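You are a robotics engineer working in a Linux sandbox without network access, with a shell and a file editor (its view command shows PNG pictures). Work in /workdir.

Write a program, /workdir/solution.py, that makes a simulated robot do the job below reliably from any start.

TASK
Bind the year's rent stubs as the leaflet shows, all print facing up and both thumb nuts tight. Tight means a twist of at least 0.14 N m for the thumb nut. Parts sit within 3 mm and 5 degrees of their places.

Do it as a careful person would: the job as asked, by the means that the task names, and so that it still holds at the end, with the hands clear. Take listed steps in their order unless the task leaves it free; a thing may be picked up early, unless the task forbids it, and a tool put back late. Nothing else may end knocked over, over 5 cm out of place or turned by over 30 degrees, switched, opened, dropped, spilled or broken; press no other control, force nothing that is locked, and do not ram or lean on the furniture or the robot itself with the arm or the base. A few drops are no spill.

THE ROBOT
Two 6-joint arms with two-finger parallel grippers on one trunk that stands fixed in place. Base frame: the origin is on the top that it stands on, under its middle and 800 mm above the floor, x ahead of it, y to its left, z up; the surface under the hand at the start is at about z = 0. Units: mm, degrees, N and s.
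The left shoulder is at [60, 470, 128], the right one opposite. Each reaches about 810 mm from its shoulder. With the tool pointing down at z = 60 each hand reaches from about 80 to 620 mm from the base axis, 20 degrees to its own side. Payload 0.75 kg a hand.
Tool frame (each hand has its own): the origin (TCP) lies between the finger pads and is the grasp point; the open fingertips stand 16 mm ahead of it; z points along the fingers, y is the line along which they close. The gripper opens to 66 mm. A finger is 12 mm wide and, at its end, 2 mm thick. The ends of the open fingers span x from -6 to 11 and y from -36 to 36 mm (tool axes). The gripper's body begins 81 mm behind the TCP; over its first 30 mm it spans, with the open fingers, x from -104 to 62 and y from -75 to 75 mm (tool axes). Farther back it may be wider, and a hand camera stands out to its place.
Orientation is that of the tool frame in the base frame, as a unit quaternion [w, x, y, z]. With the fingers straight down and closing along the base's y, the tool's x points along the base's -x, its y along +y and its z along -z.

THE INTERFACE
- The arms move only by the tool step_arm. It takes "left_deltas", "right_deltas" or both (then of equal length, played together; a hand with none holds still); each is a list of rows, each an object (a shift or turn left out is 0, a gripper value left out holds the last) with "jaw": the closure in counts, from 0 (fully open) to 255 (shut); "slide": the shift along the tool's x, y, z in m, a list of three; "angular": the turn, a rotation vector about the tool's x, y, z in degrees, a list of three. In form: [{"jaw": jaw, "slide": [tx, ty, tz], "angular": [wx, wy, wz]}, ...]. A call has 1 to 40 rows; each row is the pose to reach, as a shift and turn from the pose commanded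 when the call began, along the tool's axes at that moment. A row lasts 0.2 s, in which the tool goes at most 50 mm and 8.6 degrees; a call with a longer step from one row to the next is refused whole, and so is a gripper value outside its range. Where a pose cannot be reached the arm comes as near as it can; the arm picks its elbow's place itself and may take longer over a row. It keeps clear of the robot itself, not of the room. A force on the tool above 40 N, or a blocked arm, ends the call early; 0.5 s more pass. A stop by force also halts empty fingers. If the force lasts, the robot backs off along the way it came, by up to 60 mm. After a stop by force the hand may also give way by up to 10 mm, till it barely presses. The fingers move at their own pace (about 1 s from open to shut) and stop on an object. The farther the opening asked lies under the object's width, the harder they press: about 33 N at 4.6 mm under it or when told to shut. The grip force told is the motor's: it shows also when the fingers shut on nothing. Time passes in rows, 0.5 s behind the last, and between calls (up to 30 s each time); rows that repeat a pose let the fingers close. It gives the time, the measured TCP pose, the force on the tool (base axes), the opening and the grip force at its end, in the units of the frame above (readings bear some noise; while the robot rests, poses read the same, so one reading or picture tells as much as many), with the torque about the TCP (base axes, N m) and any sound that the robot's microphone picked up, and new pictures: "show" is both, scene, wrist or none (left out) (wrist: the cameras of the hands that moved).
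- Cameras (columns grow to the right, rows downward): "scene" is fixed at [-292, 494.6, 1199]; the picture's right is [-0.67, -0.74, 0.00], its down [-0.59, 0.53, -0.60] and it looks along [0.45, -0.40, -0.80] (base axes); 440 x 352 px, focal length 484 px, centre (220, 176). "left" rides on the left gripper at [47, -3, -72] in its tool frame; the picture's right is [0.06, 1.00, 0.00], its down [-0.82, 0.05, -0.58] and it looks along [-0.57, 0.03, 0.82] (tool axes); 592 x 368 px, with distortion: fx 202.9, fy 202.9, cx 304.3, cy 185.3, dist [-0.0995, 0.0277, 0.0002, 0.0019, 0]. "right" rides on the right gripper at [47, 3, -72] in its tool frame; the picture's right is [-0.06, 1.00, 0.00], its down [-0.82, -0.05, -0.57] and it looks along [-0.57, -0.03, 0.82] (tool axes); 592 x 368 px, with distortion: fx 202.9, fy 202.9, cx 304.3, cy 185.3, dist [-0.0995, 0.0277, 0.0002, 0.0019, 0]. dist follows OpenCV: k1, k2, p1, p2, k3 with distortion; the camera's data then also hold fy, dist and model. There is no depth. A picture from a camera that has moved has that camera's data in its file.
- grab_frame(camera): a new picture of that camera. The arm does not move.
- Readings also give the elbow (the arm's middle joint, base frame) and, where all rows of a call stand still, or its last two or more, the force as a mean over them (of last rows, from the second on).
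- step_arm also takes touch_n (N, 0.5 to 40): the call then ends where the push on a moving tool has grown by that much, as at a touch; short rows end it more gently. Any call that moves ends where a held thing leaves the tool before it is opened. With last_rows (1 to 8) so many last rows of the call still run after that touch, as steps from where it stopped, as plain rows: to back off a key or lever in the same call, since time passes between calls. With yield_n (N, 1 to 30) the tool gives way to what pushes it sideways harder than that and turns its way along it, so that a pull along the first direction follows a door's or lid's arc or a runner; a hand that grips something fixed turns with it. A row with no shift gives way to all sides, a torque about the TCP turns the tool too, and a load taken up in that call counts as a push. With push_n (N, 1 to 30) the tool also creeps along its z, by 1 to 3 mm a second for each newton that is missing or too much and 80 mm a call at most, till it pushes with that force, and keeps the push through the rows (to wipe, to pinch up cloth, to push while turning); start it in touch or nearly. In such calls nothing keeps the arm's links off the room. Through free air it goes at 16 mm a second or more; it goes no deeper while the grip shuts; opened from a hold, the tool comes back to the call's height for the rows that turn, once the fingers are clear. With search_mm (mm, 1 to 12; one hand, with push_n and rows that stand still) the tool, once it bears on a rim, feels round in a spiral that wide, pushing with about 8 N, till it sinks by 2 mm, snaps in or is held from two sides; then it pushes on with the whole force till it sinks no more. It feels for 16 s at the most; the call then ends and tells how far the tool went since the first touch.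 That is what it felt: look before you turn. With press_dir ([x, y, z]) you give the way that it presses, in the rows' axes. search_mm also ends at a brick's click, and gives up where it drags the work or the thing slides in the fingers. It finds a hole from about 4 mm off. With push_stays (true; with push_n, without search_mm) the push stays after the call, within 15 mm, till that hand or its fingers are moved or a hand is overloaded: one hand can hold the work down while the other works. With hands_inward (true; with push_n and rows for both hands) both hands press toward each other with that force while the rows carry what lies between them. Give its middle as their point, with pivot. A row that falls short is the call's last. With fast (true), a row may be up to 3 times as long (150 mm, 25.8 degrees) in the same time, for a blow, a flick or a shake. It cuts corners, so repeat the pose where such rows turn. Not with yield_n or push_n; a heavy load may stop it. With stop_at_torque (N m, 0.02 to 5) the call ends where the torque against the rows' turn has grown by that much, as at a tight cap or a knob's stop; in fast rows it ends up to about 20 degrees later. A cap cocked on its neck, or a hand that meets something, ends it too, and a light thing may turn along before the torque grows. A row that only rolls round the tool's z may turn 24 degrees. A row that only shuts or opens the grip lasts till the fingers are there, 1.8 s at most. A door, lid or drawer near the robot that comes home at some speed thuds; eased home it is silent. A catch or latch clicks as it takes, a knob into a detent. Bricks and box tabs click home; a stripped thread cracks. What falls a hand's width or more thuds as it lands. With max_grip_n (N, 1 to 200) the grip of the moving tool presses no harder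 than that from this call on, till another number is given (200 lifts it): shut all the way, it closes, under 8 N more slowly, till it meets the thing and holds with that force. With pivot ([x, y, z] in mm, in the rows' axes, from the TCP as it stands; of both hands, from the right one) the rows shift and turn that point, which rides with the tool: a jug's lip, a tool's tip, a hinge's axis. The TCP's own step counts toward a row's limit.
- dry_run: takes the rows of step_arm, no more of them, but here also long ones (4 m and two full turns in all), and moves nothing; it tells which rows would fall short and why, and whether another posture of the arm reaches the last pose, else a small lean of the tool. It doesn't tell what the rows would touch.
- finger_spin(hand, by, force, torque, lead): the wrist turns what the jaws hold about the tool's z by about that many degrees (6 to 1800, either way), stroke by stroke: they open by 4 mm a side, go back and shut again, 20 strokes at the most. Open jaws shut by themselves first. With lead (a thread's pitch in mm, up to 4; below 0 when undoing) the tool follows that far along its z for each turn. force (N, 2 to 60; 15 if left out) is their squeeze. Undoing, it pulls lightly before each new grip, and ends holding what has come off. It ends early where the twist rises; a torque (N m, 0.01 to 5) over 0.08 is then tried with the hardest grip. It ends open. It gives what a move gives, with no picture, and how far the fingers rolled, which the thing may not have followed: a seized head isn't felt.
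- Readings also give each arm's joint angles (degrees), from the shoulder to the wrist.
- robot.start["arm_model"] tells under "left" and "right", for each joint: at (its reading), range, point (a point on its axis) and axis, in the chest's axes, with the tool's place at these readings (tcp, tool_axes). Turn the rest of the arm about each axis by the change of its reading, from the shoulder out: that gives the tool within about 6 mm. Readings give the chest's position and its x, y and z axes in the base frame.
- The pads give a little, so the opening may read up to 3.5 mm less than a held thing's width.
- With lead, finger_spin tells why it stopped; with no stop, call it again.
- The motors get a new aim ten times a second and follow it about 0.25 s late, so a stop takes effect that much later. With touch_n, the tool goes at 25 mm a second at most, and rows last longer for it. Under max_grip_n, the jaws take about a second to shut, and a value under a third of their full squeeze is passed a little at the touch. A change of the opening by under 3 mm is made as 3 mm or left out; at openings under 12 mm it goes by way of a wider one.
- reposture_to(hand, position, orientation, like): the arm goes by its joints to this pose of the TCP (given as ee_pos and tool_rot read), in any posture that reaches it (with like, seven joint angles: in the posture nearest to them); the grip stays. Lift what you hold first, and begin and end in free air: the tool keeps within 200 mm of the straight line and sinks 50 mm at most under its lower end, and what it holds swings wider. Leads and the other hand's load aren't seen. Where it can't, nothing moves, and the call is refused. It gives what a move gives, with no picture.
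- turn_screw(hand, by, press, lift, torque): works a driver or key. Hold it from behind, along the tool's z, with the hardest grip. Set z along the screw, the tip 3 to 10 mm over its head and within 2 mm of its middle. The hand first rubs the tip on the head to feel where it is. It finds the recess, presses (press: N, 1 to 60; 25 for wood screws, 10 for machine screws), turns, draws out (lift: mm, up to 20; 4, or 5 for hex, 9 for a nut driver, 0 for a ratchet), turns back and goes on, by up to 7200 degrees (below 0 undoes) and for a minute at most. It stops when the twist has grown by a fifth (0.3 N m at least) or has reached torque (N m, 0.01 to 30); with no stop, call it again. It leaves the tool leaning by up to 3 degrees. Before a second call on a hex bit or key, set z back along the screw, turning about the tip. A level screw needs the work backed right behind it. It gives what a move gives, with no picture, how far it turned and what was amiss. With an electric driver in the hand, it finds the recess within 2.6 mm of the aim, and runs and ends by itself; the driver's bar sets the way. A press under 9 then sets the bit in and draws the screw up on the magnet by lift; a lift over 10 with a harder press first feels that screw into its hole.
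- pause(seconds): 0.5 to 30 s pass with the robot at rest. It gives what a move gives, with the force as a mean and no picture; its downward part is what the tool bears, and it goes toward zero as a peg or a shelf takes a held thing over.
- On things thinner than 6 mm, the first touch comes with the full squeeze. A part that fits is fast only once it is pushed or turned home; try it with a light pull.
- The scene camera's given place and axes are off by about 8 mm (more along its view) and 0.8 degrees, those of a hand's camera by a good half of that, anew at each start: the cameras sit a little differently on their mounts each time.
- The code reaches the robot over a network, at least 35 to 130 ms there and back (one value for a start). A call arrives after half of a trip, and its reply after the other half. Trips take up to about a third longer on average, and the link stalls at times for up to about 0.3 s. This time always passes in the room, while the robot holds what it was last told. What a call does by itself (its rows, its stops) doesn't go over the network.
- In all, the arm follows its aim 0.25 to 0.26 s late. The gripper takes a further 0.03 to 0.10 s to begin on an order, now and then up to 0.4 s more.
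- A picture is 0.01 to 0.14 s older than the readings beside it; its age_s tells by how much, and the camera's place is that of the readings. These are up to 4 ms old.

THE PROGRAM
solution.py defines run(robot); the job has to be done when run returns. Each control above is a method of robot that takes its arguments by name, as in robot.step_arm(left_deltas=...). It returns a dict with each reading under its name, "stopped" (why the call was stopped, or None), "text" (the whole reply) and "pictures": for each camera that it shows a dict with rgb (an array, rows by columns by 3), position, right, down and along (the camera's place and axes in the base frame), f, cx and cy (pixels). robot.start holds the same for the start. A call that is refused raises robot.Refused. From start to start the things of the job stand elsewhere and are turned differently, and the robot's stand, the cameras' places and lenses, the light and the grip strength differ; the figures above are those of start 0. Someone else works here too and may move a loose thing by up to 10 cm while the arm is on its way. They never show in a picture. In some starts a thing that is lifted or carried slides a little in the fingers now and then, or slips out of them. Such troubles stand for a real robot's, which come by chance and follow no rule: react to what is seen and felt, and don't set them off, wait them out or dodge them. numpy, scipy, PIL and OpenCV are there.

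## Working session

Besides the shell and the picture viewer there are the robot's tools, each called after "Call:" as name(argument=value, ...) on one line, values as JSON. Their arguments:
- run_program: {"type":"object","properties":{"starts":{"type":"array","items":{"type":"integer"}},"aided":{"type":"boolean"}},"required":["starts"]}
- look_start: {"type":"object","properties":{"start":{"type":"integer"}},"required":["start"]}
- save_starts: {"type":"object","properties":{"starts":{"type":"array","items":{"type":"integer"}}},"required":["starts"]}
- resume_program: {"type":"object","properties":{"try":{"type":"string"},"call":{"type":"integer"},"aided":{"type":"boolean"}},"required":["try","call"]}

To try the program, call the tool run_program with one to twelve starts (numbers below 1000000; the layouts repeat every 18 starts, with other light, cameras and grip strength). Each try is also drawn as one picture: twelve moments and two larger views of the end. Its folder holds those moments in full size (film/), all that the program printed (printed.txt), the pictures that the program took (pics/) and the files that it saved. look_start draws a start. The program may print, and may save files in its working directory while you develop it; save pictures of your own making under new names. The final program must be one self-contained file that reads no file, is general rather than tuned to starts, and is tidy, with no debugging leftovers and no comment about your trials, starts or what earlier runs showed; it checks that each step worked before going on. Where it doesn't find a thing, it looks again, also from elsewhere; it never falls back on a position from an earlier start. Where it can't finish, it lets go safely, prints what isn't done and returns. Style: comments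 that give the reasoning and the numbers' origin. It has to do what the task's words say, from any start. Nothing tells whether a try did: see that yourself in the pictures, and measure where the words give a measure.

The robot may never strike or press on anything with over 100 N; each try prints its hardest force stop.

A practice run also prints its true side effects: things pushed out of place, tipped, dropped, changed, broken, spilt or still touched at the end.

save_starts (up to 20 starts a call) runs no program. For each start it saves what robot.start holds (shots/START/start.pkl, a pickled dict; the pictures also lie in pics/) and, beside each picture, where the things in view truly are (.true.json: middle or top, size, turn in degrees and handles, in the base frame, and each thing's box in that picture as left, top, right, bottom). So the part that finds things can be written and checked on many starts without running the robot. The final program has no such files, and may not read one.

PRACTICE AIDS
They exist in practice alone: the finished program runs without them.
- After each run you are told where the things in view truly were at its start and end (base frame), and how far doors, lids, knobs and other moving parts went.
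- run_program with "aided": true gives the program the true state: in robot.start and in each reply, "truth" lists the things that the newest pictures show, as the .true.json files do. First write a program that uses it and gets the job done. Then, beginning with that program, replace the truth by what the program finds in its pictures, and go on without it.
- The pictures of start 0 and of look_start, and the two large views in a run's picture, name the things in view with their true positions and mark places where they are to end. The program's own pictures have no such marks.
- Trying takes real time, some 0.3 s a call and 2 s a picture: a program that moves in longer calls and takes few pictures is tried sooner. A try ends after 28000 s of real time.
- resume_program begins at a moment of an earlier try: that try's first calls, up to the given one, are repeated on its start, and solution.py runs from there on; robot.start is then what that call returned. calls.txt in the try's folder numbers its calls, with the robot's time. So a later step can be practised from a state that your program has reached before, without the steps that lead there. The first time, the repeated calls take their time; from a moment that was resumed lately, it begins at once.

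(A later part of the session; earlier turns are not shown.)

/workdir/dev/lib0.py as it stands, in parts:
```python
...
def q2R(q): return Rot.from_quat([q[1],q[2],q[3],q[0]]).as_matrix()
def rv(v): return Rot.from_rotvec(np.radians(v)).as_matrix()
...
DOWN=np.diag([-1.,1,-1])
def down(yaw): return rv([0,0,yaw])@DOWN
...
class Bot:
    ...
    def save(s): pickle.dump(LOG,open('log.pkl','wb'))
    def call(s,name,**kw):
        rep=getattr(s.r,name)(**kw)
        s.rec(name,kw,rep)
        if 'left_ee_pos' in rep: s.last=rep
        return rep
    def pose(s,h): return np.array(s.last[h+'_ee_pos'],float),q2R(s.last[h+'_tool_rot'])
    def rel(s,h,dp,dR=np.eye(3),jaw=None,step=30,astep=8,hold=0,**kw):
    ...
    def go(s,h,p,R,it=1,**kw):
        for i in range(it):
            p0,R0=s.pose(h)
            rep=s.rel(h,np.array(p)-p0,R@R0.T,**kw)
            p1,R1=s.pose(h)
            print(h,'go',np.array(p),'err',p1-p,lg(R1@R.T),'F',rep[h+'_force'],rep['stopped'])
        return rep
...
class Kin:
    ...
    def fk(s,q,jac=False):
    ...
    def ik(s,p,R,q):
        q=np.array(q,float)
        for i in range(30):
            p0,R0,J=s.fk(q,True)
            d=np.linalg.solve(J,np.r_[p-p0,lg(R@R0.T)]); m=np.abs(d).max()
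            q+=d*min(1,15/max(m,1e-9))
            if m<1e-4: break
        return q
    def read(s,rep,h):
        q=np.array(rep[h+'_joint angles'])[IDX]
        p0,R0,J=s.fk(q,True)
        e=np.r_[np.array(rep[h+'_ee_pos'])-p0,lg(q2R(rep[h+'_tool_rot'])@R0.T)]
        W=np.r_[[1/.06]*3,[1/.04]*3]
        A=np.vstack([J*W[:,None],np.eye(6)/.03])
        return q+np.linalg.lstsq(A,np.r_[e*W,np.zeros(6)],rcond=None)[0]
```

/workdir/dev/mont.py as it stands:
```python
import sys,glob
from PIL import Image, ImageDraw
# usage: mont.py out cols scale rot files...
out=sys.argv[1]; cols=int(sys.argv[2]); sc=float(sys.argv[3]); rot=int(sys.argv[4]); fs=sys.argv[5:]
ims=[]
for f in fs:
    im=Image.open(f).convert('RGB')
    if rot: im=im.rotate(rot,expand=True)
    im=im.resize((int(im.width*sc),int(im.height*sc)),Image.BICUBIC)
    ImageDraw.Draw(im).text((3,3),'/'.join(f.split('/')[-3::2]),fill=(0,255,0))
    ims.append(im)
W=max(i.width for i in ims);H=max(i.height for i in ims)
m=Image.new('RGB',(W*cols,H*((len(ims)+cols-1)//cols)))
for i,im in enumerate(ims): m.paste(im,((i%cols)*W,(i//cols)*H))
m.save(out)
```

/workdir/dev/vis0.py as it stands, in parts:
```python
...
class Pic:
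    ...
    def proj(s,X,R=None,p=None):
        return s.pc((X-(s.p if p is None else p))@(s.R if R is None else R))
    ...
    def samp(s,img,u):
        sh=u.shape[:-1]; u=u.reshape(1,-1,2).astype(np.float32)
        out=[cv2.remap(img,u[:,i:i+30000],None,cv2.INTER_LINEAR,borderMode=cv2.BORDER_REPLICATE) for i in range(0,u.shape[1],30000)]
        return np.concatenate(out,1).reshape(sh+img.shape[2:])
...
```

Call:
run_program(starts=[0], aided=true)

```text
start 0: the program ran to its end; ended at 72 s after 45 calls; force stops 0; side effects: none; picture: runs/008_start0/film.png
truly, at the start (base frame, mm): binder back middle [264.0, -3.0, 37.0], turned -99.0 degrees; stub block middle [391.0, 313.0, 14.0], turned -89.0 degrees; divider middle [358.0, -339.0, 16.0], turned -96.0 degrees; stub block middle [309.0, 176.0, 14.0], turned -89.0 degrees; divider middle [290.0, -195.0, 16.0], turned -96.0 degrees; stub block middle [392.0, 177.0, 14.0], turned -89.0 degrees; divider middle [373.0, -204.0, 16.0], turned -96.0 degrees; stub block middle [308.0, 312.0, 14.0], turned -89.0 degrees; divider middle [276.0, -330.0, 16.0], turned -96.0 degrees; binder cover middle [208.0, -181.0, 17.0], turned -96.0 degrees; clamp bar middle [225.0, 312.0, 17.0], turned -89.0 degrees; thumb nut middle [223.0, 225.0, 15.0], turned 172.0 degrees; thumb nut middle [226.0, 157.0, 15.0], turned -89.0 degrees; divider board middle [283.0, -260.0, 8.0], turned -96.0 degrees; stub board middle [308.0, 242.0, 8.0], turned -89.0 degrees; binder leaflet middle [631.0, -6.0, 268.0], turned -89.0 degrees
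truly, at the end (base frame, mm): binder back middle [185.0, -13.0, 37.0], turned -22.0 degrees; stub block middle [391.0, 313.0, 14.0], turned -89.0 degrees; divider middle [358.0, -339.0, 16.0], turned -96.0 degrees; stub block middle [309.0, 176.0, 14.0], turned -89.0 degrees; divider middle [288.0, -195.0, 16.0], turned -97.0 degrees; stub block middle [392.0, 177.0, 14.0], turned -89.0 degrees; divider middle [373.0, -204.0, 16.0], turned -96.0 degrees; stub block middle [308.0, 312.0, 14.0], turned -89.0 degrees; divider middle [276.0, -330.0, 16.0], turned -96.0 degrees; binder cover middle [208.0, -181.0, 17.0], turned -96.0 degrees; clamp bar middle [225.0, 312.0, 17.0], turned -89.0 degrees; thumb nut middle [223.0, 225.0, 15.0], turned 172.0 degrees; thumb nut middle [226.0, 157.0, 15.0], turned -89.0 degrees; divider board middle [283.0, -260.0, 8.0], turned -96.0 degrees; stub board middle [308.0, 242.0, 8.0], turned -89.0 degrees; receipt pad middle [265.0, -571.0, 3.0], turned -86.0 degrees
(array([217.2,  30.9, 241.5]), array([[ 0.93,  0.11,  0.36],
       [ 0.36,  0.01, -0.93],
       [-0.1 ,  0.99, -0.03]])) [71.6, -5.4, 0.0, 133.5, -175.0, 36.7, 92.0]
[ 268.9 -149.9  149.1]
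[ 269.  -151.9  150.5]
[ 270.1 -150.9  150.9]
33.0
```

```bash
cd /workdir && ls runs/008_start0/pics/*.png; f=(runs/008_start0/pics/0[0-9][0-9]_left.png); python dev/mont.py /tmp/m.png 4 1.3 90 ${f[1]} ${f[2]} ${f[3]} ${f[4]};  python dev/mont.py /tmp/m2.png 3 1 0 $(ls runs/008_start0/pics/*_right.png | tail -1) ${f[5]} ${f[6]}
```

```text
runs/008_start0/pics/000_left.png
runs/008_start0/pics/000_right.png
runs/008_start0/pics/000_scene.png
runs/008_start0/pics/008_left.png
runs/008_start0/pics/012_left.png
runs/008_start0/pics/015_left.png
runs/008_start0/pics/018_left.png
runs/008_start0/pics/033_right.png
runs/008_start0/pics/050_left.png
runs/008_start0/pics/053_left.png
```

View /tmp/m.png

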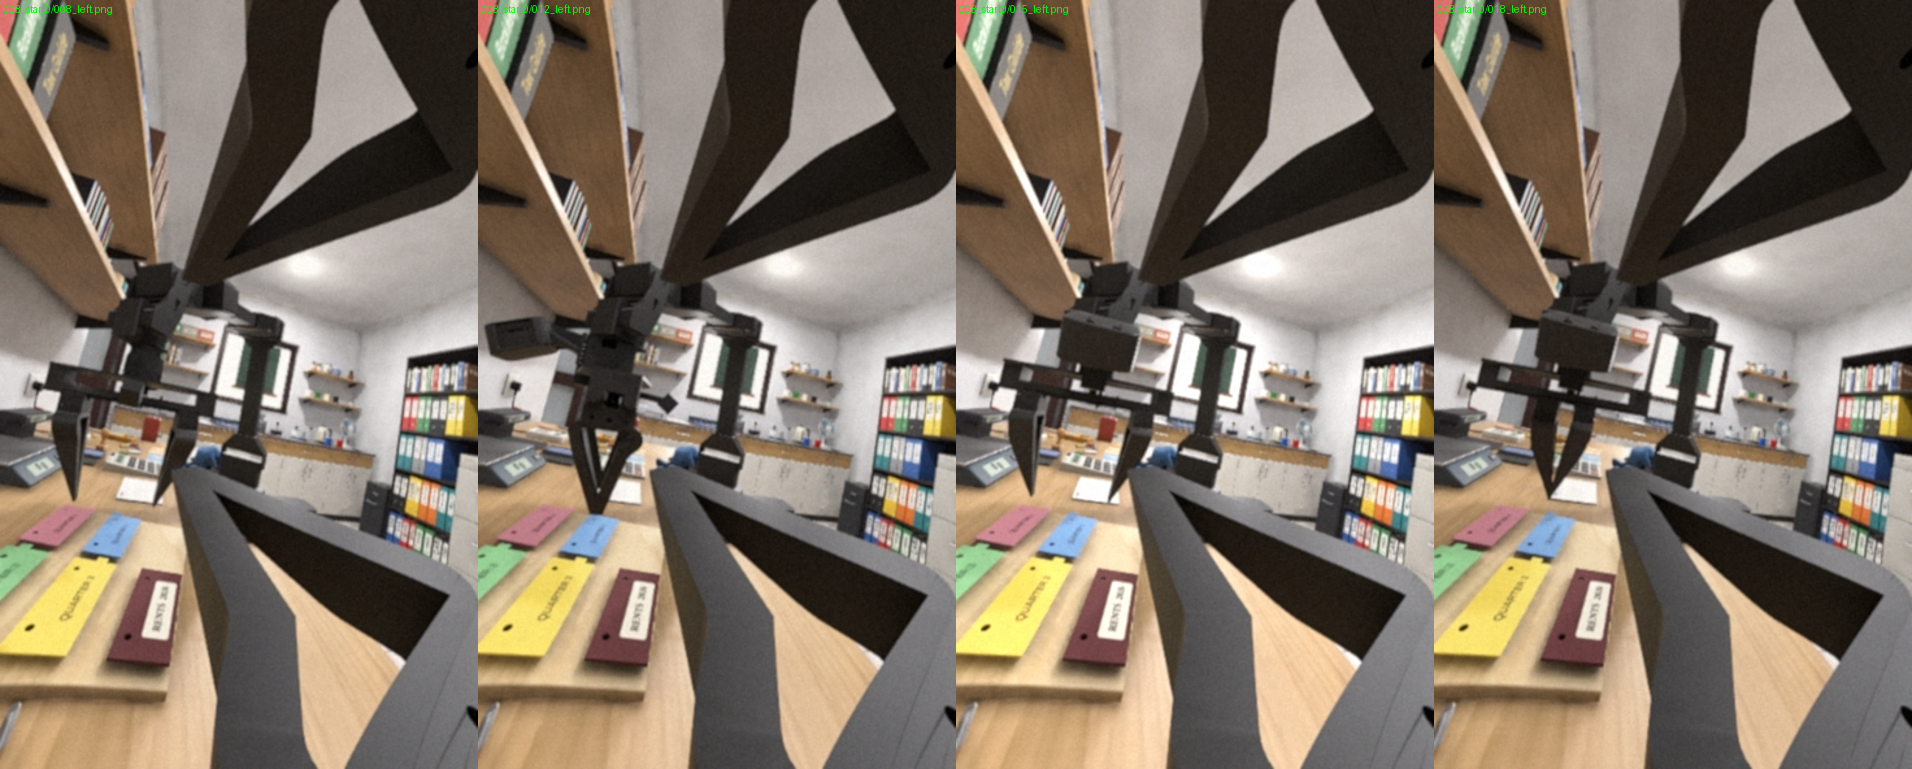

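View /tmp/m2.png

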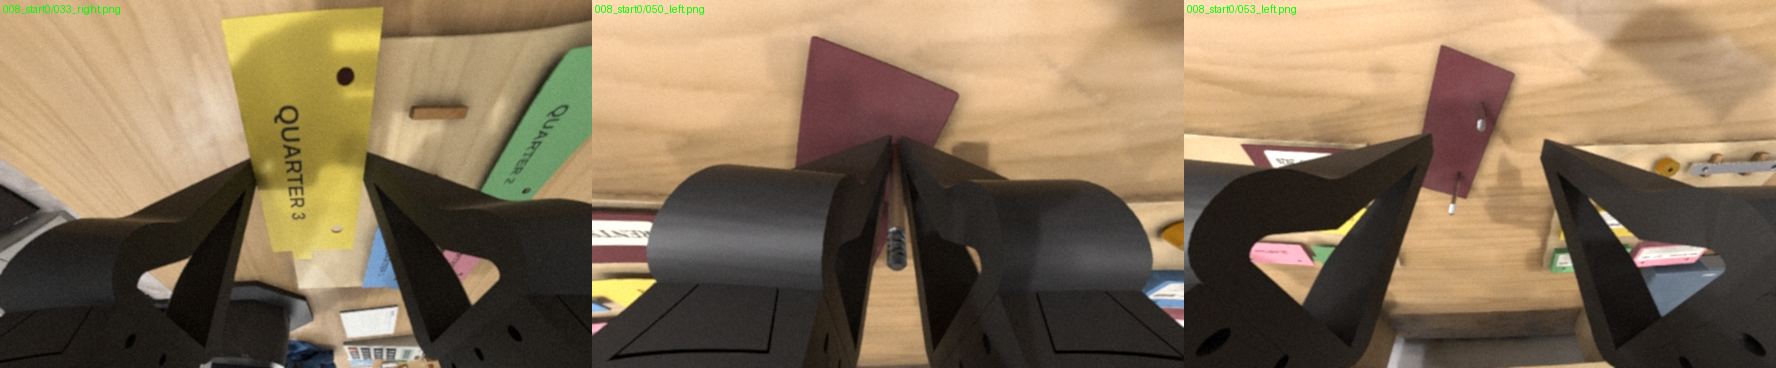

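```bash
cd /workdir && cat > dev/t.py <<'EOF'
import sys; sys.path.insert(0,'dev')
from vis0 import *
L=pickle.load(open('runs/008_start0/log.pkl','rb'))
last=None; out=[]
for n,kw,rep in L:
    if 'left_ee_pos' in rep: last=rep
    if n=='grab_frame' and len(out)<3:
        P=Pic(rep['pictures']['left']); p=np.array(last['right_ee_pos']); R=q2R(last['right_tool_rot'])
        ax=R[:,0] if len(out)==1 else R[:,1]
        a,b=np.meshgrid(np.arange(-150,150,.5),np.arange(-280,60,.5))
        im=P.samp(P.rgb,P.proj(p+a[...,None]*ax+b[...,None]*R[:,2]))
        im=(255*(im/255.)**.6).astype(np.uint8).copy()
        for i in range(0,600,40): im[::4,i+20-20*0]=(0,255,0)
        for i in range(0,680,40): im[i,::4]=(0,255,0)
        out.append(im)
cv2.imwrite('/tmp/m.png',np.hstack(out)[...,::-1])
EOF
python dev/t.py
```

```text
(no output)
```

View /tmp/m.png

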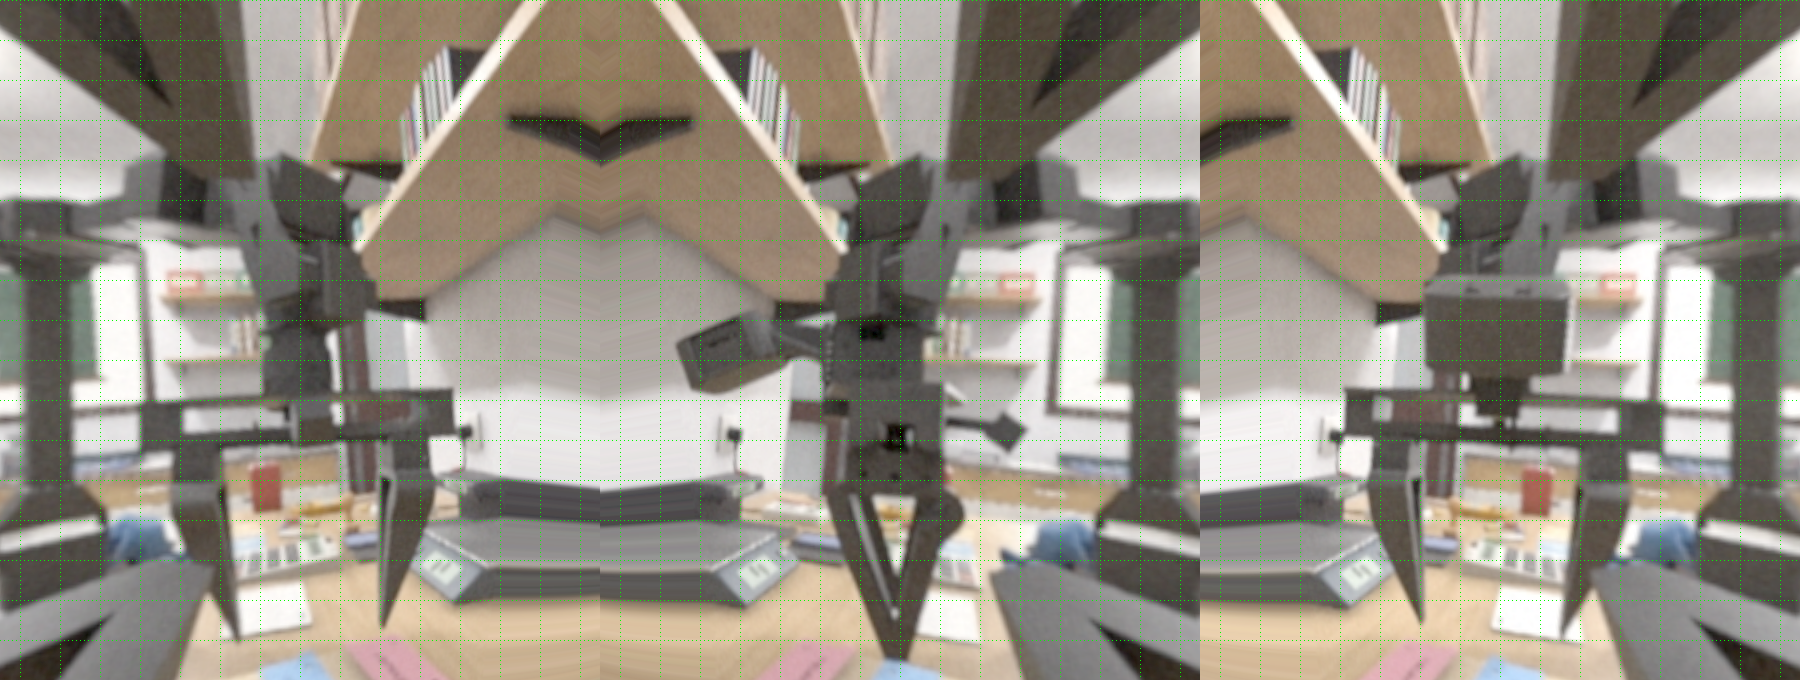

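```bash
cd /workdir
cat > dev/e7.py <<'EOF'
def run(robot):
    b=Bot(robot)
    import builtins
    P=builtins.print; builtins.print=lambda *a,**k:None
    def txt(h): P('   ',b.pose(h)[0],b.last[h+'_force'],' | '.join(l for l in b.last['text'].split('\n') if not l.startswith(('left_','right_','chest','time')) and 'allow a turn' not in l))
    def tr(h): P([(t['name'],t['centre'],t['yaw']) for t in b.call('grab_frame',camera='scene')['truth'] if 'board' in t['name']])
    for h,Q,yaw in (('right',[200,-310],84),('left',[222,190],-90)):
        b.go(h,[*Q,100],down(yaw),jaw=255); b.go(h,[*Q,36],down(yaw),it=2)
        for f,d in ((12,-15),(25,-15)):
            b.rel(h,[0,0,0],hold=5,push_n=f); txt(h)
            b.rel(h,[d,0,0],step=3,push_n=f); txt(h); tr(h)
        b.rel(h,[0,0,100]); txt(h)
    b.save()
EOF
cat dev/lib0.py dev/e7.py > solution.py
```

```text
(no output)
```

Call:
run_program(starts=[0], aided=true)

```text
start 0: the program ran to its end; ended at 27 s after 20 calls; force stops 0; side effects: none; picture: runs/009_start0/film.png
truly, at the start (base frame, mm): binder back middle [264.0, -3.0, 37.0], turned -99.0 degrees; stub block middle [391.0, 313.0, 14.0], turned -89.0 degrees; divider middle [358.0, -339.0, 16.0], turned -96.0 degrees; stub block middle [309.0, 176.0, 14.0], turned -89.0 degrees; divider middle [290.0, -195.0, 16.0], turned -96.0 degrees; stub block middle [392.0, 177.0, 14.0], turned -89.0 degrees; divider middle [373.0, -204.0, 16.0], turned -96.0 degrees; stub block middle [308.0, 312.0, 14.0], turned -89.0 degrees; divider middle [276.0, -330.0, 16.0], turned -96.0 degrees; binder cover middle [208.0, -181.0, 17.0], turned -96.0 degrees; clamp bar middle [225.0, 312.0, 17.0], turned -89.0 degrees; thumb nut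 middle [223.0, 225.0, 15.0], turned 172.0 degrees; thumb nut middle [226.0, 157.0, 15.0], turned -89.0 degrees; divider board middle [283.0, -260.0, 8.0], turned -96.0 degrees; stub board middle [308.0, 242.0, 8.0], turned -89.0 degrees; binder leaflet middle [631.0, -6.0, 268.0], turned -89.0 degrees
truly, at the end (base frame, mm): binder back middle [264.0, -3.0, 37.0], turned -99.0 degrees; stub block middle [387.0, 311.0, 14.0], turned -90.0 degrees; divider middle [351.0, -342.0, 16.0], turned -97.0 degrees; stub block middle [303.0, 175.0, 14.0], turned -90.0 degrees; divider middle [285.0, -197.0, 16.0], turned -97.0 degrees; stub block middle [386.0, 175.0, 14.0], turned -90.0 degrees; divider middle [368.0, -207.0, 16.0], turned -97.0 degrees; stub block middle [304.0, 311.0, 14.0], turned -90.0 degrees; divider middle [269.0, -332.0, 16.0], turned -97.0 degrees; binder cover middle [203.0, -182.0, 17.0], turned -97.0 degrees; clamp bar middle [221.0, 312.0, 17.0], turned -90.0 degrees; thumb nut middle [217.0, 225.0, 15.0], turned 172.0 degrees; thumb nut middle [220.0, 157.0, 15.0], turned -90.0 degrees; stub board middle [303.0, 241.0, 8.0], turned -90.0 degrees; divider board middle [277.0, -262.0, 8.0], turned -97.0 degrees; receipt pad middle [265.0, -571.0, 3.0], turned -86.0 degrees
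    [ 200.3 -310.2   24.4] [-2.9, -1.5, 23.2] 
    [ 195.2 -308.5   24.7] [9.3, -0.8, 13.9] 
[('divider board', [283.0, -260.0, 8.0], -96.0), ('stub board', [308.0, 242.0, 8.0], -89.0)]
    [ 195.  -308.2   24.5] [5.9, -0.5, 23.1] 
    [ 188.6 -304.9   24.8] [13.6, -0.9, 25.7] 
[('divider board', [283.0, -260.0, 8.0], -96.0), ('stub board', [308.0, 242.0, 8.0], -89.0)]
    [ 173.2 -311.6  107.8] [-0.2, -0.4, -4.5] 
    [222.  189.9  22.8] [-1.4, 1.3, 19.3] 
    [218.6 188.9  23. ] [7.7, -2.0, 12.5] 
[('stub board', [308.0, 242.0, 8.0], -89.0), ('divider board', [277.0, -262.0, 8.0], -97.0)]
    [218.4 188.7  22.9] [5.8, 3.8, 25.6] 
    [214.6 186.5  22.8] [13.2, 0.1, 25.1] 
[('stub board', [308.0, 242.0, 8.0], -89.0), ('divider board', [277.0, -262.0, 8.0], -97.0)]
    [191.5 190.1  99.3] [-1.0, 0.2, -4.6]
```

```bash
cd /workdir && cat > dev/e7.py <<'EOF'
def run(robot):
    b=Bot(robot)
    import builtins
    P=builtins.print; builtins.print=lambda *a,**k:None
    def txt(h): P('   ',b.pose(h)[0],b.last[h+'_force'],' | '.join(l for l in b.last['text'].split('\n') if not l.startswith(('left_','right_','chest','time')) and 'allow a turn' not in l))
    for h,Q,yaw,f in (('right',[200,-300],84,6),('left',[222,190],-90,12)):
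        b.go(h,[*Q,100],down(yaw),jaw=255); b.go(h,[*Q,36],down(yaw),it=2)
        b.rel(h,[0,0,0],hold=5,push_n=f); txt(h)
        for i in range(4):
            b.rel(h,[-12,0,0],step=3,push_n=f); txt(h)
        b.rel(h,[12,0,0]); txt(h)
        b.rel(h,[0,0,100]); txt(h)
    b.save()
EOF
cat dev/lib0.py dev/e7.py > solution.py
```

```text
(no output)
```

Call:
run_program(starts=[0], aided=true)

```text
start 0: the program ran to its end; ended at 30 s after 20 calls; force stops 0; side effects: none; picture: runs/010_start0/film.png
truly, at the start (base frame, mm): binder back middle [264.0, -3.0, 37.0], turned -99.0 degrees; stub block middle [391.0, 313.0, 14.0], turned -89.0 degrees; divider middle [358.0, -339.0, 16.0], turned -96.0 degrees; stub block middle [309.0, 176.0, 14.0], turned -89.0 degrees; divider middle [290.0, -195.0, 16.0], turned -96.0 degrees; stub block middle [392.0, 177.0, 14.0], turned -89.0 degrees; divider middle [373.0, -204.0, 16.0], turned -96.0 degrees; stub block middle [308.0, 312.0, 14.0], turned -89.0 degrees; divider middle [276.0, -330.0, 16.0], turned -96.0 degrees; binder cover middle [208.0, -181.0, 17.0], turned -96.0 degrees; clamp bar middle [225.0, 312.0, 17.0], turned -89.0 degrees; thumb nut middle [223.0, 225.0, 15.0], turned 172.0 degrees; thumb nut middle [226.0, 157.0, 15.0], turned -89.0 degrees; divider board middle [283.0, -260.0, 8.0], turned -96.0 degrees; stub board middle [308.0, 242.0, 8.0], turned -89.0 degrees; binder leaflet middle [631.0, -6.0, 268.0], turned -89.0 degrees
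truly, at the end (base frame, mm): binder back middle [264.0, -3.0, 37.0], turned -99.0 degrees; stub block middle [390.0, 313.0, 14.0], turned -90.0 degrees; divider middle [355.0, -340.0, 16.0], turned -97.0 degrees; stub block middle [308.0, 176.0, 14.0], turned -90.0 degrees; divider middle [288.0, -195.0, 16.0], turned -97.0 degrees; stub block middle [391.0, 177.0, 14.0], turned -90.0 degrees; divider middle [371.0, -205.0, 16.0], turned -97.0 degrees; stub block middle [307.0, 312.0, 14.0], turned -90.0 degrees; divider middle [272.0, -330.0, 16.0], turned -97.0 degrees; binder cover middle [206.0, -181.0, 17.0], turned -97.0 degrees; clamp bar middle [224.0, 311.0, 17.0], turned -90.0 degrees; thumb nut middle [221.0, 224.0, 15.0], turned 172.0 degrees; thumb nut middle [225.0, 156.0, 15.0], turned -90.0 degrees; stub board middle [307.0, 242.0, 8.0], turned -90.0 degrees; divider board middle [280.0, -260.0, 8.0], turned -97.0 degrees; receipt pad middle [265.0, -571.0, 3.0], turned -86.0 degrees
    [ 200.1 -300.2   24.5] [-1.7, -0.8, 11.1] 
    [ 195.7 -299.7   24.4] [7.0, 0.9, 9.7] 
    [ 183.9 -298.3   24.5] [7.3, 2.0, 8.3] 
    [ 172.1 -297.5   24.6] [8.1, 3.4, 10.1] 
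    [ 154.2 -301.7   19.2] [3.3, 2.4, 0.6] 
    [ 161.  -306.3   16.8] [-3.6, -3.3, 1.2] 
    [ 162.4 -307.5  112.5] [-0.1, -1.2, -4.2] 
    [221.5 190.   22.5] [0.4, 0.8, 17.6] 
    [220.5 189.6  22.8] [7.3, -2.0, 12.6] 
    [210.3 187.6  22.7] [8.7, -2.8, 13.3] 
    [196.9 186.   22.8] [7.9, -3.0, 13.5] 
    [178.1 189.4  14.6] [4.1, 0.5, 17.5] 
    [178.1 189.4  14.7] [-7.7, 8.5, 20.9] 
    [180.8 193.8  99.6] [0.2, 0.5, -3.2]
```

```bash
cd /workdir; cat > dev/t.py <<'EOF'
import sys,json,glob; sys.path.insert(0,'dev')
from vis0 import *
for s in range(18):
    st=pickle.load(open(f'shots/{s}/start.pkl','rb'))
    T=json.load(open(glob.glob(f'shots/{s}/pics/*scene.true.json')[0]))
    T=T if isinstance(T,list) else T.get('things',T)
    lf=[t for t in T if 'leaflet' in t['name']][0]
    A=rv([0,0,lf['yaw']+90]); c=np.array(lf['centre'])
    out=f"{s} leaflet {c} {lf['yaw']} hands {st['left_ee_pos']} {st['right_ee_pos']}"
    for t in T:
        if t['name'] in('stub block','divider'):
            p=np.array(t['centre']); l=A.T@(p-c); d=-129-l[0]
            if d<88 and abs(l[1])<290:
                h='left' if p[1]>0 else 'right'; sh=np.array([60,470*np.sign(p[1]),128])
                ax=rv([0,0,t['yaw']])[:,0]; ax=ax*np.sign(-ax[1]*p[1])
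                w=p+[0,0,10]+200*(np.sin(np.radians(52))*ax+[0,0,np.cos(np.radians(52))])
                out+=f"\n     {t['name']} {p[:2]} d {d:.0f} y {l[1]:.0f} relyaw {t['yaw']-lf['yaw']:.0f} reach_in {np.linalg.norm(w-sh):.0f} wrist d {-129-(A.T@(w-c))[0]:.0f}"
    print(out)
K=Kin(st,'left'); print(np.linalg.norm(K.pt[2]-K.pt[1]),np.linalg.norm(K.pt[4]-K.pt[2]))
EOF
python dev/t.py
```

```text
0 leaflet [631.  -6. 268.] -89.0 hands [338.9, 97.1, 261.6] [320.3, -147.8, 256.4]
1 leaflet [622.  68. 268.] -90.0 hands [327.0, 133.4, 223.2] [319.7, -150.4, 269.1]
     divider [ 422. -156.] d 71 y -224 relyaw 5 reach_in 586 wrist d 85
2 leaflet [571.  37. 268.] -88.0 hands [319.1, 151.0, 224.0] [324.7, -135.2, 223.7]
     stub block [369. 195.] d 67 y 165 relyaw -3 reach_in 530 wrist d 76
3 leaflet [603. 101. 268.] -85.0 hands [348.4, 231.1, 224.5] [341.9, -81.0, 222.2]
4 leaflet [618.  66. 268.] -87.0 hands [300.2, 188.1, 266.0] [338.2, -96.2, 222.8]
5 leaflet [626.  46. 268.] -92.0 hands [311.1, 166.8, 223.8] [276.4, -77.0, 269.1]
6 leaflet [623.  36. 268.] -91.0 hands [422.6, 311.1, 223.7] [342.9, -73.7, 222.2]Traceback (most recent call last):
  File "/workdir/dev/t.py", line 7, in <module>
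    lf=[t for t in T if 'leaflet' in t['name']][0]
       ~~~~~~~~~~~~~~~~~~~~~~~~~~~~~~~~~~~~~~~~^^^
IndexError: list index out of range
```

```bash
cd /workdir && sed -i "s|    T=json.load.*|    T=[]\n    for f in glob.glob(f'shots/{s}/pics/*.true.json'):\n        for t in json.load(open(f)):\n            if t['centre'] not in [u['centre'] for u in T]: T.append(t)|" dev/t.py && sed -i "s|    lf=\[t for t in T if 'leaflet' in t\['name'\]\]\[0\]|    lf=[t for t in T if 'leaflet' in t['name']]\n    if not lf: print(s,'none'); continue\n    lf=lf[0]|" dev/t.py && python dev/t.py | tail -22; python dev/mont.py /tmp/m.png 3 1 180 shots/{2,14,17}/pics/000_left.png shots/{1,9,14}/pics/000_right.png
```

```text
Traceback (most recent call last):
  File "/workdir/dev/t.py", line 8, in <module>
    if t['centre'] not in [u['centre'] for u in T]: T.append(t)
       ~^^^^^^^^^^
TypeError: string indices must be integers, not 'str'
```

View /tmp/m.png

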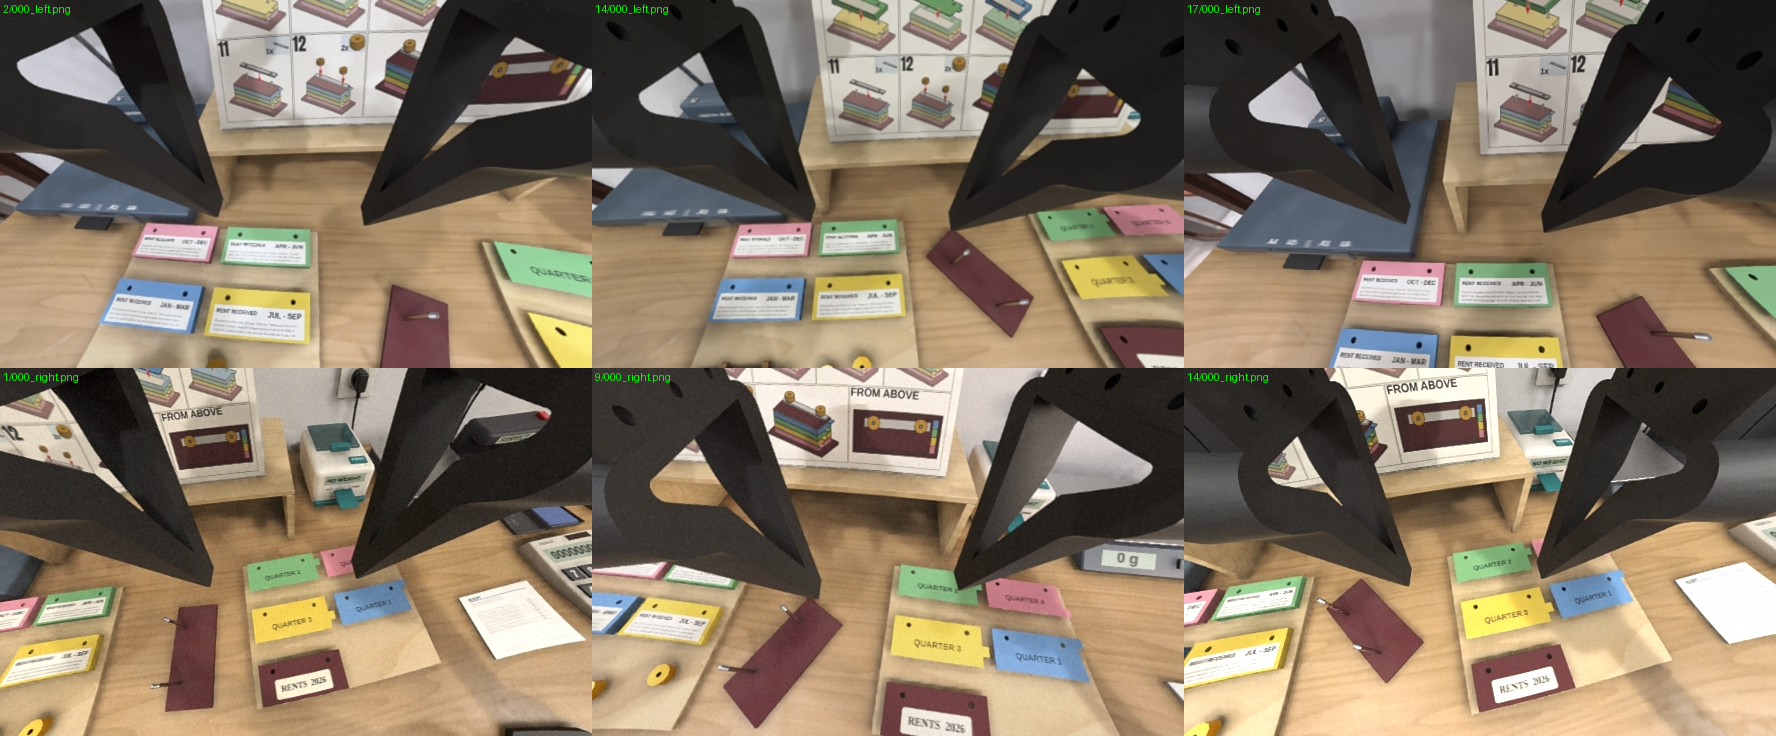

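```bash
cd /workdir && head -c 300 shots/0/pics/000_scene.true.json; sed -i "s|for t in json.load(open(f)):|for t in json.load(open(f))['things']:|" dev/t.py && python dev/t.py | tail -22
```

```text
{"time_s": 0.0, "things": [{"name": "binder back", "centre": [264.0, -3.0, 37.0], "size": [150.0, 68.0, 75.0], "yaw": -99.0, "tilt": 0, "foot_top_z": [0.0, 75.0], "box": [193, 196, 248, 241]}, {"name": "stub block", "centre": [391.0, 313.0, 14.0], "size": [120.0, 52.0, 11.0], "yaw": -89.0, "tilt": 08 leaflet [547.  85. 268.] -74.0 hands [333.4, 115.8, 223.8] [311.7, -164.5, 224.0]
     stub block [307. 187.] d 74 y 164 relyaw -2 reach_in 521 wrist d 79
9 leaflet [621. -12. 268.] -94.0 hands [326.8, 133.3, 260.5] [323.3, -138.4, 223.5]
     stub block [431. 287.] d 81 y 285 relyaw 1 reach_in 498 wrist d 79
     stub block [422. 151.] d 81 y 149 relyaw 1 reach_in 594 wrist d 78
     divider [ 415. -227.] d 62 y -229 relyaw -3 reach_in 548 wrist d 53
10 leaflet [616.  19. 268.] -85.0 hands [345.6, 67.5, 221.6] [286.0, -208.3, 304.9]
11 leaflet [606.  39. 268.] -87.0 hands [319.7, 151.5, 269.5] [267.7, -105.6, 274.5]
12 leaflet [617.  33. 268.] -81.0 hands [339.0, 98.5, 223.1] [309.1, -171.6, 267.6]
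13 leaflet [569.  57. 268.] -89.0 hands [280.6, 69.5, 266.5] [322.8, -142.3, 272.6]
     divider [ 361. -196.] d 83 y -249 relyaw 3 reach_in 520 wrist d 92
14 leaflet [580.  46. 268.] -80.0 hands [315.1, 159.4, 246.1] [323.5, -138.9, 223.4]
     stub block [372. 195.] d 50 y 183 relyaw -1 reach_in 547 wrist d 53
     divider [ 431. -173.] d 56 y -190 relyaw 0 reach_in 568 wrist d 56
15 leaflet [581.  52. 268.] -85.0 hands [333.2, 114.6, 222.0] [361.0, -209.4, 223.5]
     divider [ 391. -177.] d 80 y -212 relyaw 1 reach_in 549 wrist d 83
16 leaflet [626.  22. 268.] -82.0 hands [324.4, 139.7, 222.9] [324.2, -136.6, 222.5]
     stub block [387. 184.] d 85 y 194 relyaw -4 reach_in 558 wrist d 96
17 leaflet [583.  18. 268.] -87.0 hands [358.9, 214.0, 224.3] [325.9, -133.1, 223.1]
     stub block [368. 195.] d 76 y 188 relyaw -1 reach_in 535 wrist d 79
     divider [ 380. -162.] d 83 y -169 relyaw 5 reach_in 552 wrist d 97
305.83333696639414 300.0701751257529
```

```bash
cd /workdir
cat > dev/lag.py <<'EOF'
import sys; sys.path.insert(0,'dev')
from lib0 import *
from scipy.optimize import least_squares
for run in ('003_start0','004_start0','005_start0','006_start0','006_start16'):
    L=pickle.load(open(f'runs/{run}/log.pkl','rb')); st=L[0][2]
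    for h in ('left','right'):
        K=Kin(st,h); q0=K.read(st,h); D=[]
        p=np.array(st[h+'_ee_pos'],float); R=DOWN.copy(); qp=q0
        for n,kw,rep in L[1:]:
            if n=='step_arm' and h+'_deltas' in kw:
                if rep['stopped'] or 'short' in rep['text']: break
                rows=kw[h+'_deltas']; Ps=[(p,R)]+[(p+R@np.array(r.get('slide',[0,0,0]))*1000,R@rv(r.get('angular',[0,0,0]))) for r in rows]
                p,R=Ps[-1]; q=K.read(rep,h)
                pr=[a for a in Ps if np.linalg.norm(a[0]-p)+np.linalg.norm(a[1]-R)>1e-6]
                if not pr: continue
                qc=K.ik(p,R,q); dl=qc-K.ik(*pr[-1],q); J=K.fk(qc,True)[2]
                D.append((q,qc-q,np.sign(dl)*(np.abs(q-qp)>.15)*(np.sign(dl)==np.sign(q-qp)),np.linalg.inv(J),J[2])); qp=q
        if len(D)<10: continue
        q,lag,s,Ji,Jz=[np.array(a) for a in zip(*D)]
        def f(x,raw=False):
            e=lag+Ji[:,:,:3]@x[:3]-x[3:9]-s*x[9:15]
            return e if raw else np.r_[(e*np.abs(s)).ravel(),x[:3]*.002,x[3:9]*[1,.01,.01,1,.1,1]]
        x=least_squares(f,np.zeros(15),loss='soft_l1',f_scale=.15).x; e=f(x,True)
        print(run,h,len(D),'p0',x[:3],'g',x[3:9],'d',x[9:15],'mad',np.array([np.median(np.abs(e[s[:,j]!=0,j]))*1.48 if (s[:,j]!=0).any() else 0 for j in range(6)]),'lag0',K.ik(np.array(st[h+'_ee_pos'])+x[:3],DOWN,q0)-q0)
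EOF
python dev/lag.py
```

```text
003_start0 right 13 p0 [ 1.36 -0.19  6.02] g [-0.13 -0.52 -0.    0.01 -0.38  0.3 ] d [0.19 0.63 0.13 0.03 0.24 0.13] mad [0.15 0.08 0.13 0.07 0.24 0.18] lag0 [-0.18 -0.63 -0.29  0.04 -0.4   0.16]
004_start0 left 49 p0 [-8.88 25.5  36.82] g [-0.26 -7.63  4.97  0.    0.8   0.16] d [0.21 0.84 0.54 0.12 0.08 0.4 ] mad [0.08 0.15 0.16 0.   0.12 0.09] lag0 [-1.08 -5.29  1.04  0.03  2.8  -0.61]
005_start0 left 265 p0 [-5.94 14.56 29.15] g [-0.19 -5.11  1.99  0.02  1.04  0.16] d [ 0.17  0.53  0.2   0.08 -0.08  0.18] mad [0.07 0.42 0.24 0.12 0.21 0.2 ] lag0 [-0.52 -3.06 -0.93  0.03  2.55 -0.05]
006_start0 right 10 p0 [-0.19 -3.03  4.22] g [-0.34 -0.88  0.38 -0.03 -0.7   0.07] d [0.28 0.64 0.74 0.09 0.07 0.43] mad [0.08 0.12 0.18 0.16 0.26 0.22] lag0 [-0.27 -1.4   1.13  0.04 -1.05  0.08]
006_start16 right 17 p0 [ 1.21 -2.25  8.09] g [-0.37 -0.87 -0.33  0.07  0.03  0.12] d [0.19 0.48 0.56 0.08 0.17 0.35] mad [0.11 0.15 0.13 0.07 0.09 0.24] lag0 [-0.34 -0.98 -0.15  0.05 -0.06  0.12]
```

```bash
cd /workdir && cat dev/plot.py; cat dev/e3.py; cat >> dev/lag.py <<'EOF'
        if run=='005_start0' and h=='left':
            im=np.full((6*150,1600,3),255,np.uint8)
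            for j in range(6):
                for arr,col,sc in ((lag[:,j]-np.median(lag[:,j]),(0,0,255),50),(q[:,j]-np.median(q[:,j]),(255,0,0),12)):
                    cv2.polylines(im,[np.c_[np.arange(len(q))*6,j*150+75-np.clip(arr*sc,-75,75)].astype(np.int32)],False,col,1)
                cv2.line(im,(0,j*150+75),(1600,j*150+75),(180,180,180)); cv2.line(im,(0,j*150),(1600,j*150),(0,0,0))
            cv2.imwrite('/tmp/m.png',im); print(np.median(lag,0))
EOF
python dev/lag.py | tail -3
```

```text
import numpy as np, cv2
COL=[(255,0,0),(0,160,0),(0,0,255),(200,120,0),(160,0,160),(0,160,160),(0,0,0),(120,120,120)]
def plot(panels,out,W=1400,H=170):
    im=np.full((H*len(panels),W,3),255,np.uint8)
    for k,(title,series) in enumerate(panels):
        xs=[np.asarray(s[0]) if isinstance(s,tuple) else np.arange(len(s)) for s in series]
        ys=[np.asarray(s[1]) if isinstance(s,tuple) else np.asarray(s) for s in series]
        lo=min(np.nanmin(y) for y in ys); hi=max(np.nanmax(y) for y in ys)+1e-9
        x0=min(x.min() for x in xs); x1=max(x.max() for x in xs)+1e-9
        cv2.line(im,(0,k*H),(W,k*H),(0,0,0))
        if lo<0<hi:
            y=int(k*H+8+(H-16)*hi/(hi-lo)); cv2.line(im,(0,y),(W,y),(200,200,200))
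        for i,(x,y) in enumerate(zip(xs,ys)):
            P=np.c_[10+(x-x0)/(x1-x0)*(W-20),k*H+8+(H-16)*(hi-y)/(hi-lo)].astype(np.int32)
            if not isinstance(series[i],tuple): cv2.polylines(im,[P],False,COL[i%8],1,cv2.LINE_AA)
            for p in P: cv2.circle(im,tuple(int(v) for v in p),2 if isinstance(series[i],tuple) else 1,COL[i%8],-1)
        cv2.putText(im,f'{title} y[{lo:.2f},{hi:.2f}] x[{x0:.1f},{x1:.1f}]',(5,k*H+14),0,0.45,(0,0,0))
    cv2.imwrite(out,im[...,::-1])
def run(robot):
    b=Bot(robot); h='left'; K=Kin(robot.start,h)
    R0=down(90)
    b.go('right',[250,-300,280],down(0))
    b.go(h,[280,10,120],R0)
    qc=K.read(b.last,h); q0=qc.copy()
    def jrows(qs):
        nonlocal qc
        p0,Rc=K.fk(qc); rows=[]
        for q in qs:
            p,R=K.fk(q); rows.append(dict(slide=list(Rc.T@(p-p0)/1000),angular=list(lg(Rc.T@R))))
        qc=np.array(qs[-1]).copy()
        return b.call('step_arm',**{h+'_deltas':rows})
    for j in range(6):
        out=[]
        for s,n in ((1,10),(-1,20),(1,10)):
            for i in range(n):
                d=np.zeros(6); d[j]=0.12*s
                jrows([qc+d]); q=K.read(b.last,h); out.append(q-q0)
        out=np.array(out)
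        print('joint',j,' '.join('%.2f'%v for v in out[:,j]),'| others range',np.ptp(out,axis=0))
    for amp,per in ((1.2,4),(1.2,2),(1.2,6)):
      for trial in range(4):
        d=np.random.RandomState(trial).randn(6)*1.0
        jrows([q0+d]); a=K.read(b.last,h)-q0
        n=24
        jrows([q0+amp*(1-i/n)*(1 if (i%per)<per/2 else -1) for i in range(n)]+[q0])
        print('dither',amp,per,a,K.read(b.last,h)-q0,b.pose(h)[0])
    b.save()
[ 0.01 -0.18  0.18  0.03 -1.43  0.35]
006_start0 right 10 p0 [-0.19 -3.03  4.22] g [-0.34 -0.88  0.38 -0.03 -0.7   0.07] d [0.28 0.64 0.74 0.09 0.07 0.43] mad [0.08 0.12 0.18 0.16 0.26 0.22] lag0 [-0.27 -1.4   1.13  0.04 -1.05  0.08]
006_start16 right 17 p0 [ 1.21 -2.25  8.09] g [-0.37 -0.87 -0.33  0.07  0.03  0.12] d [0.19 0.48 0.56 0.08 0.17 0.35] mad [0.11 0.15 0.13 0.07 0.09 0.24] lag0 [-0.34 -0.98 -0.15  0.05 -0.06  0.12]
```

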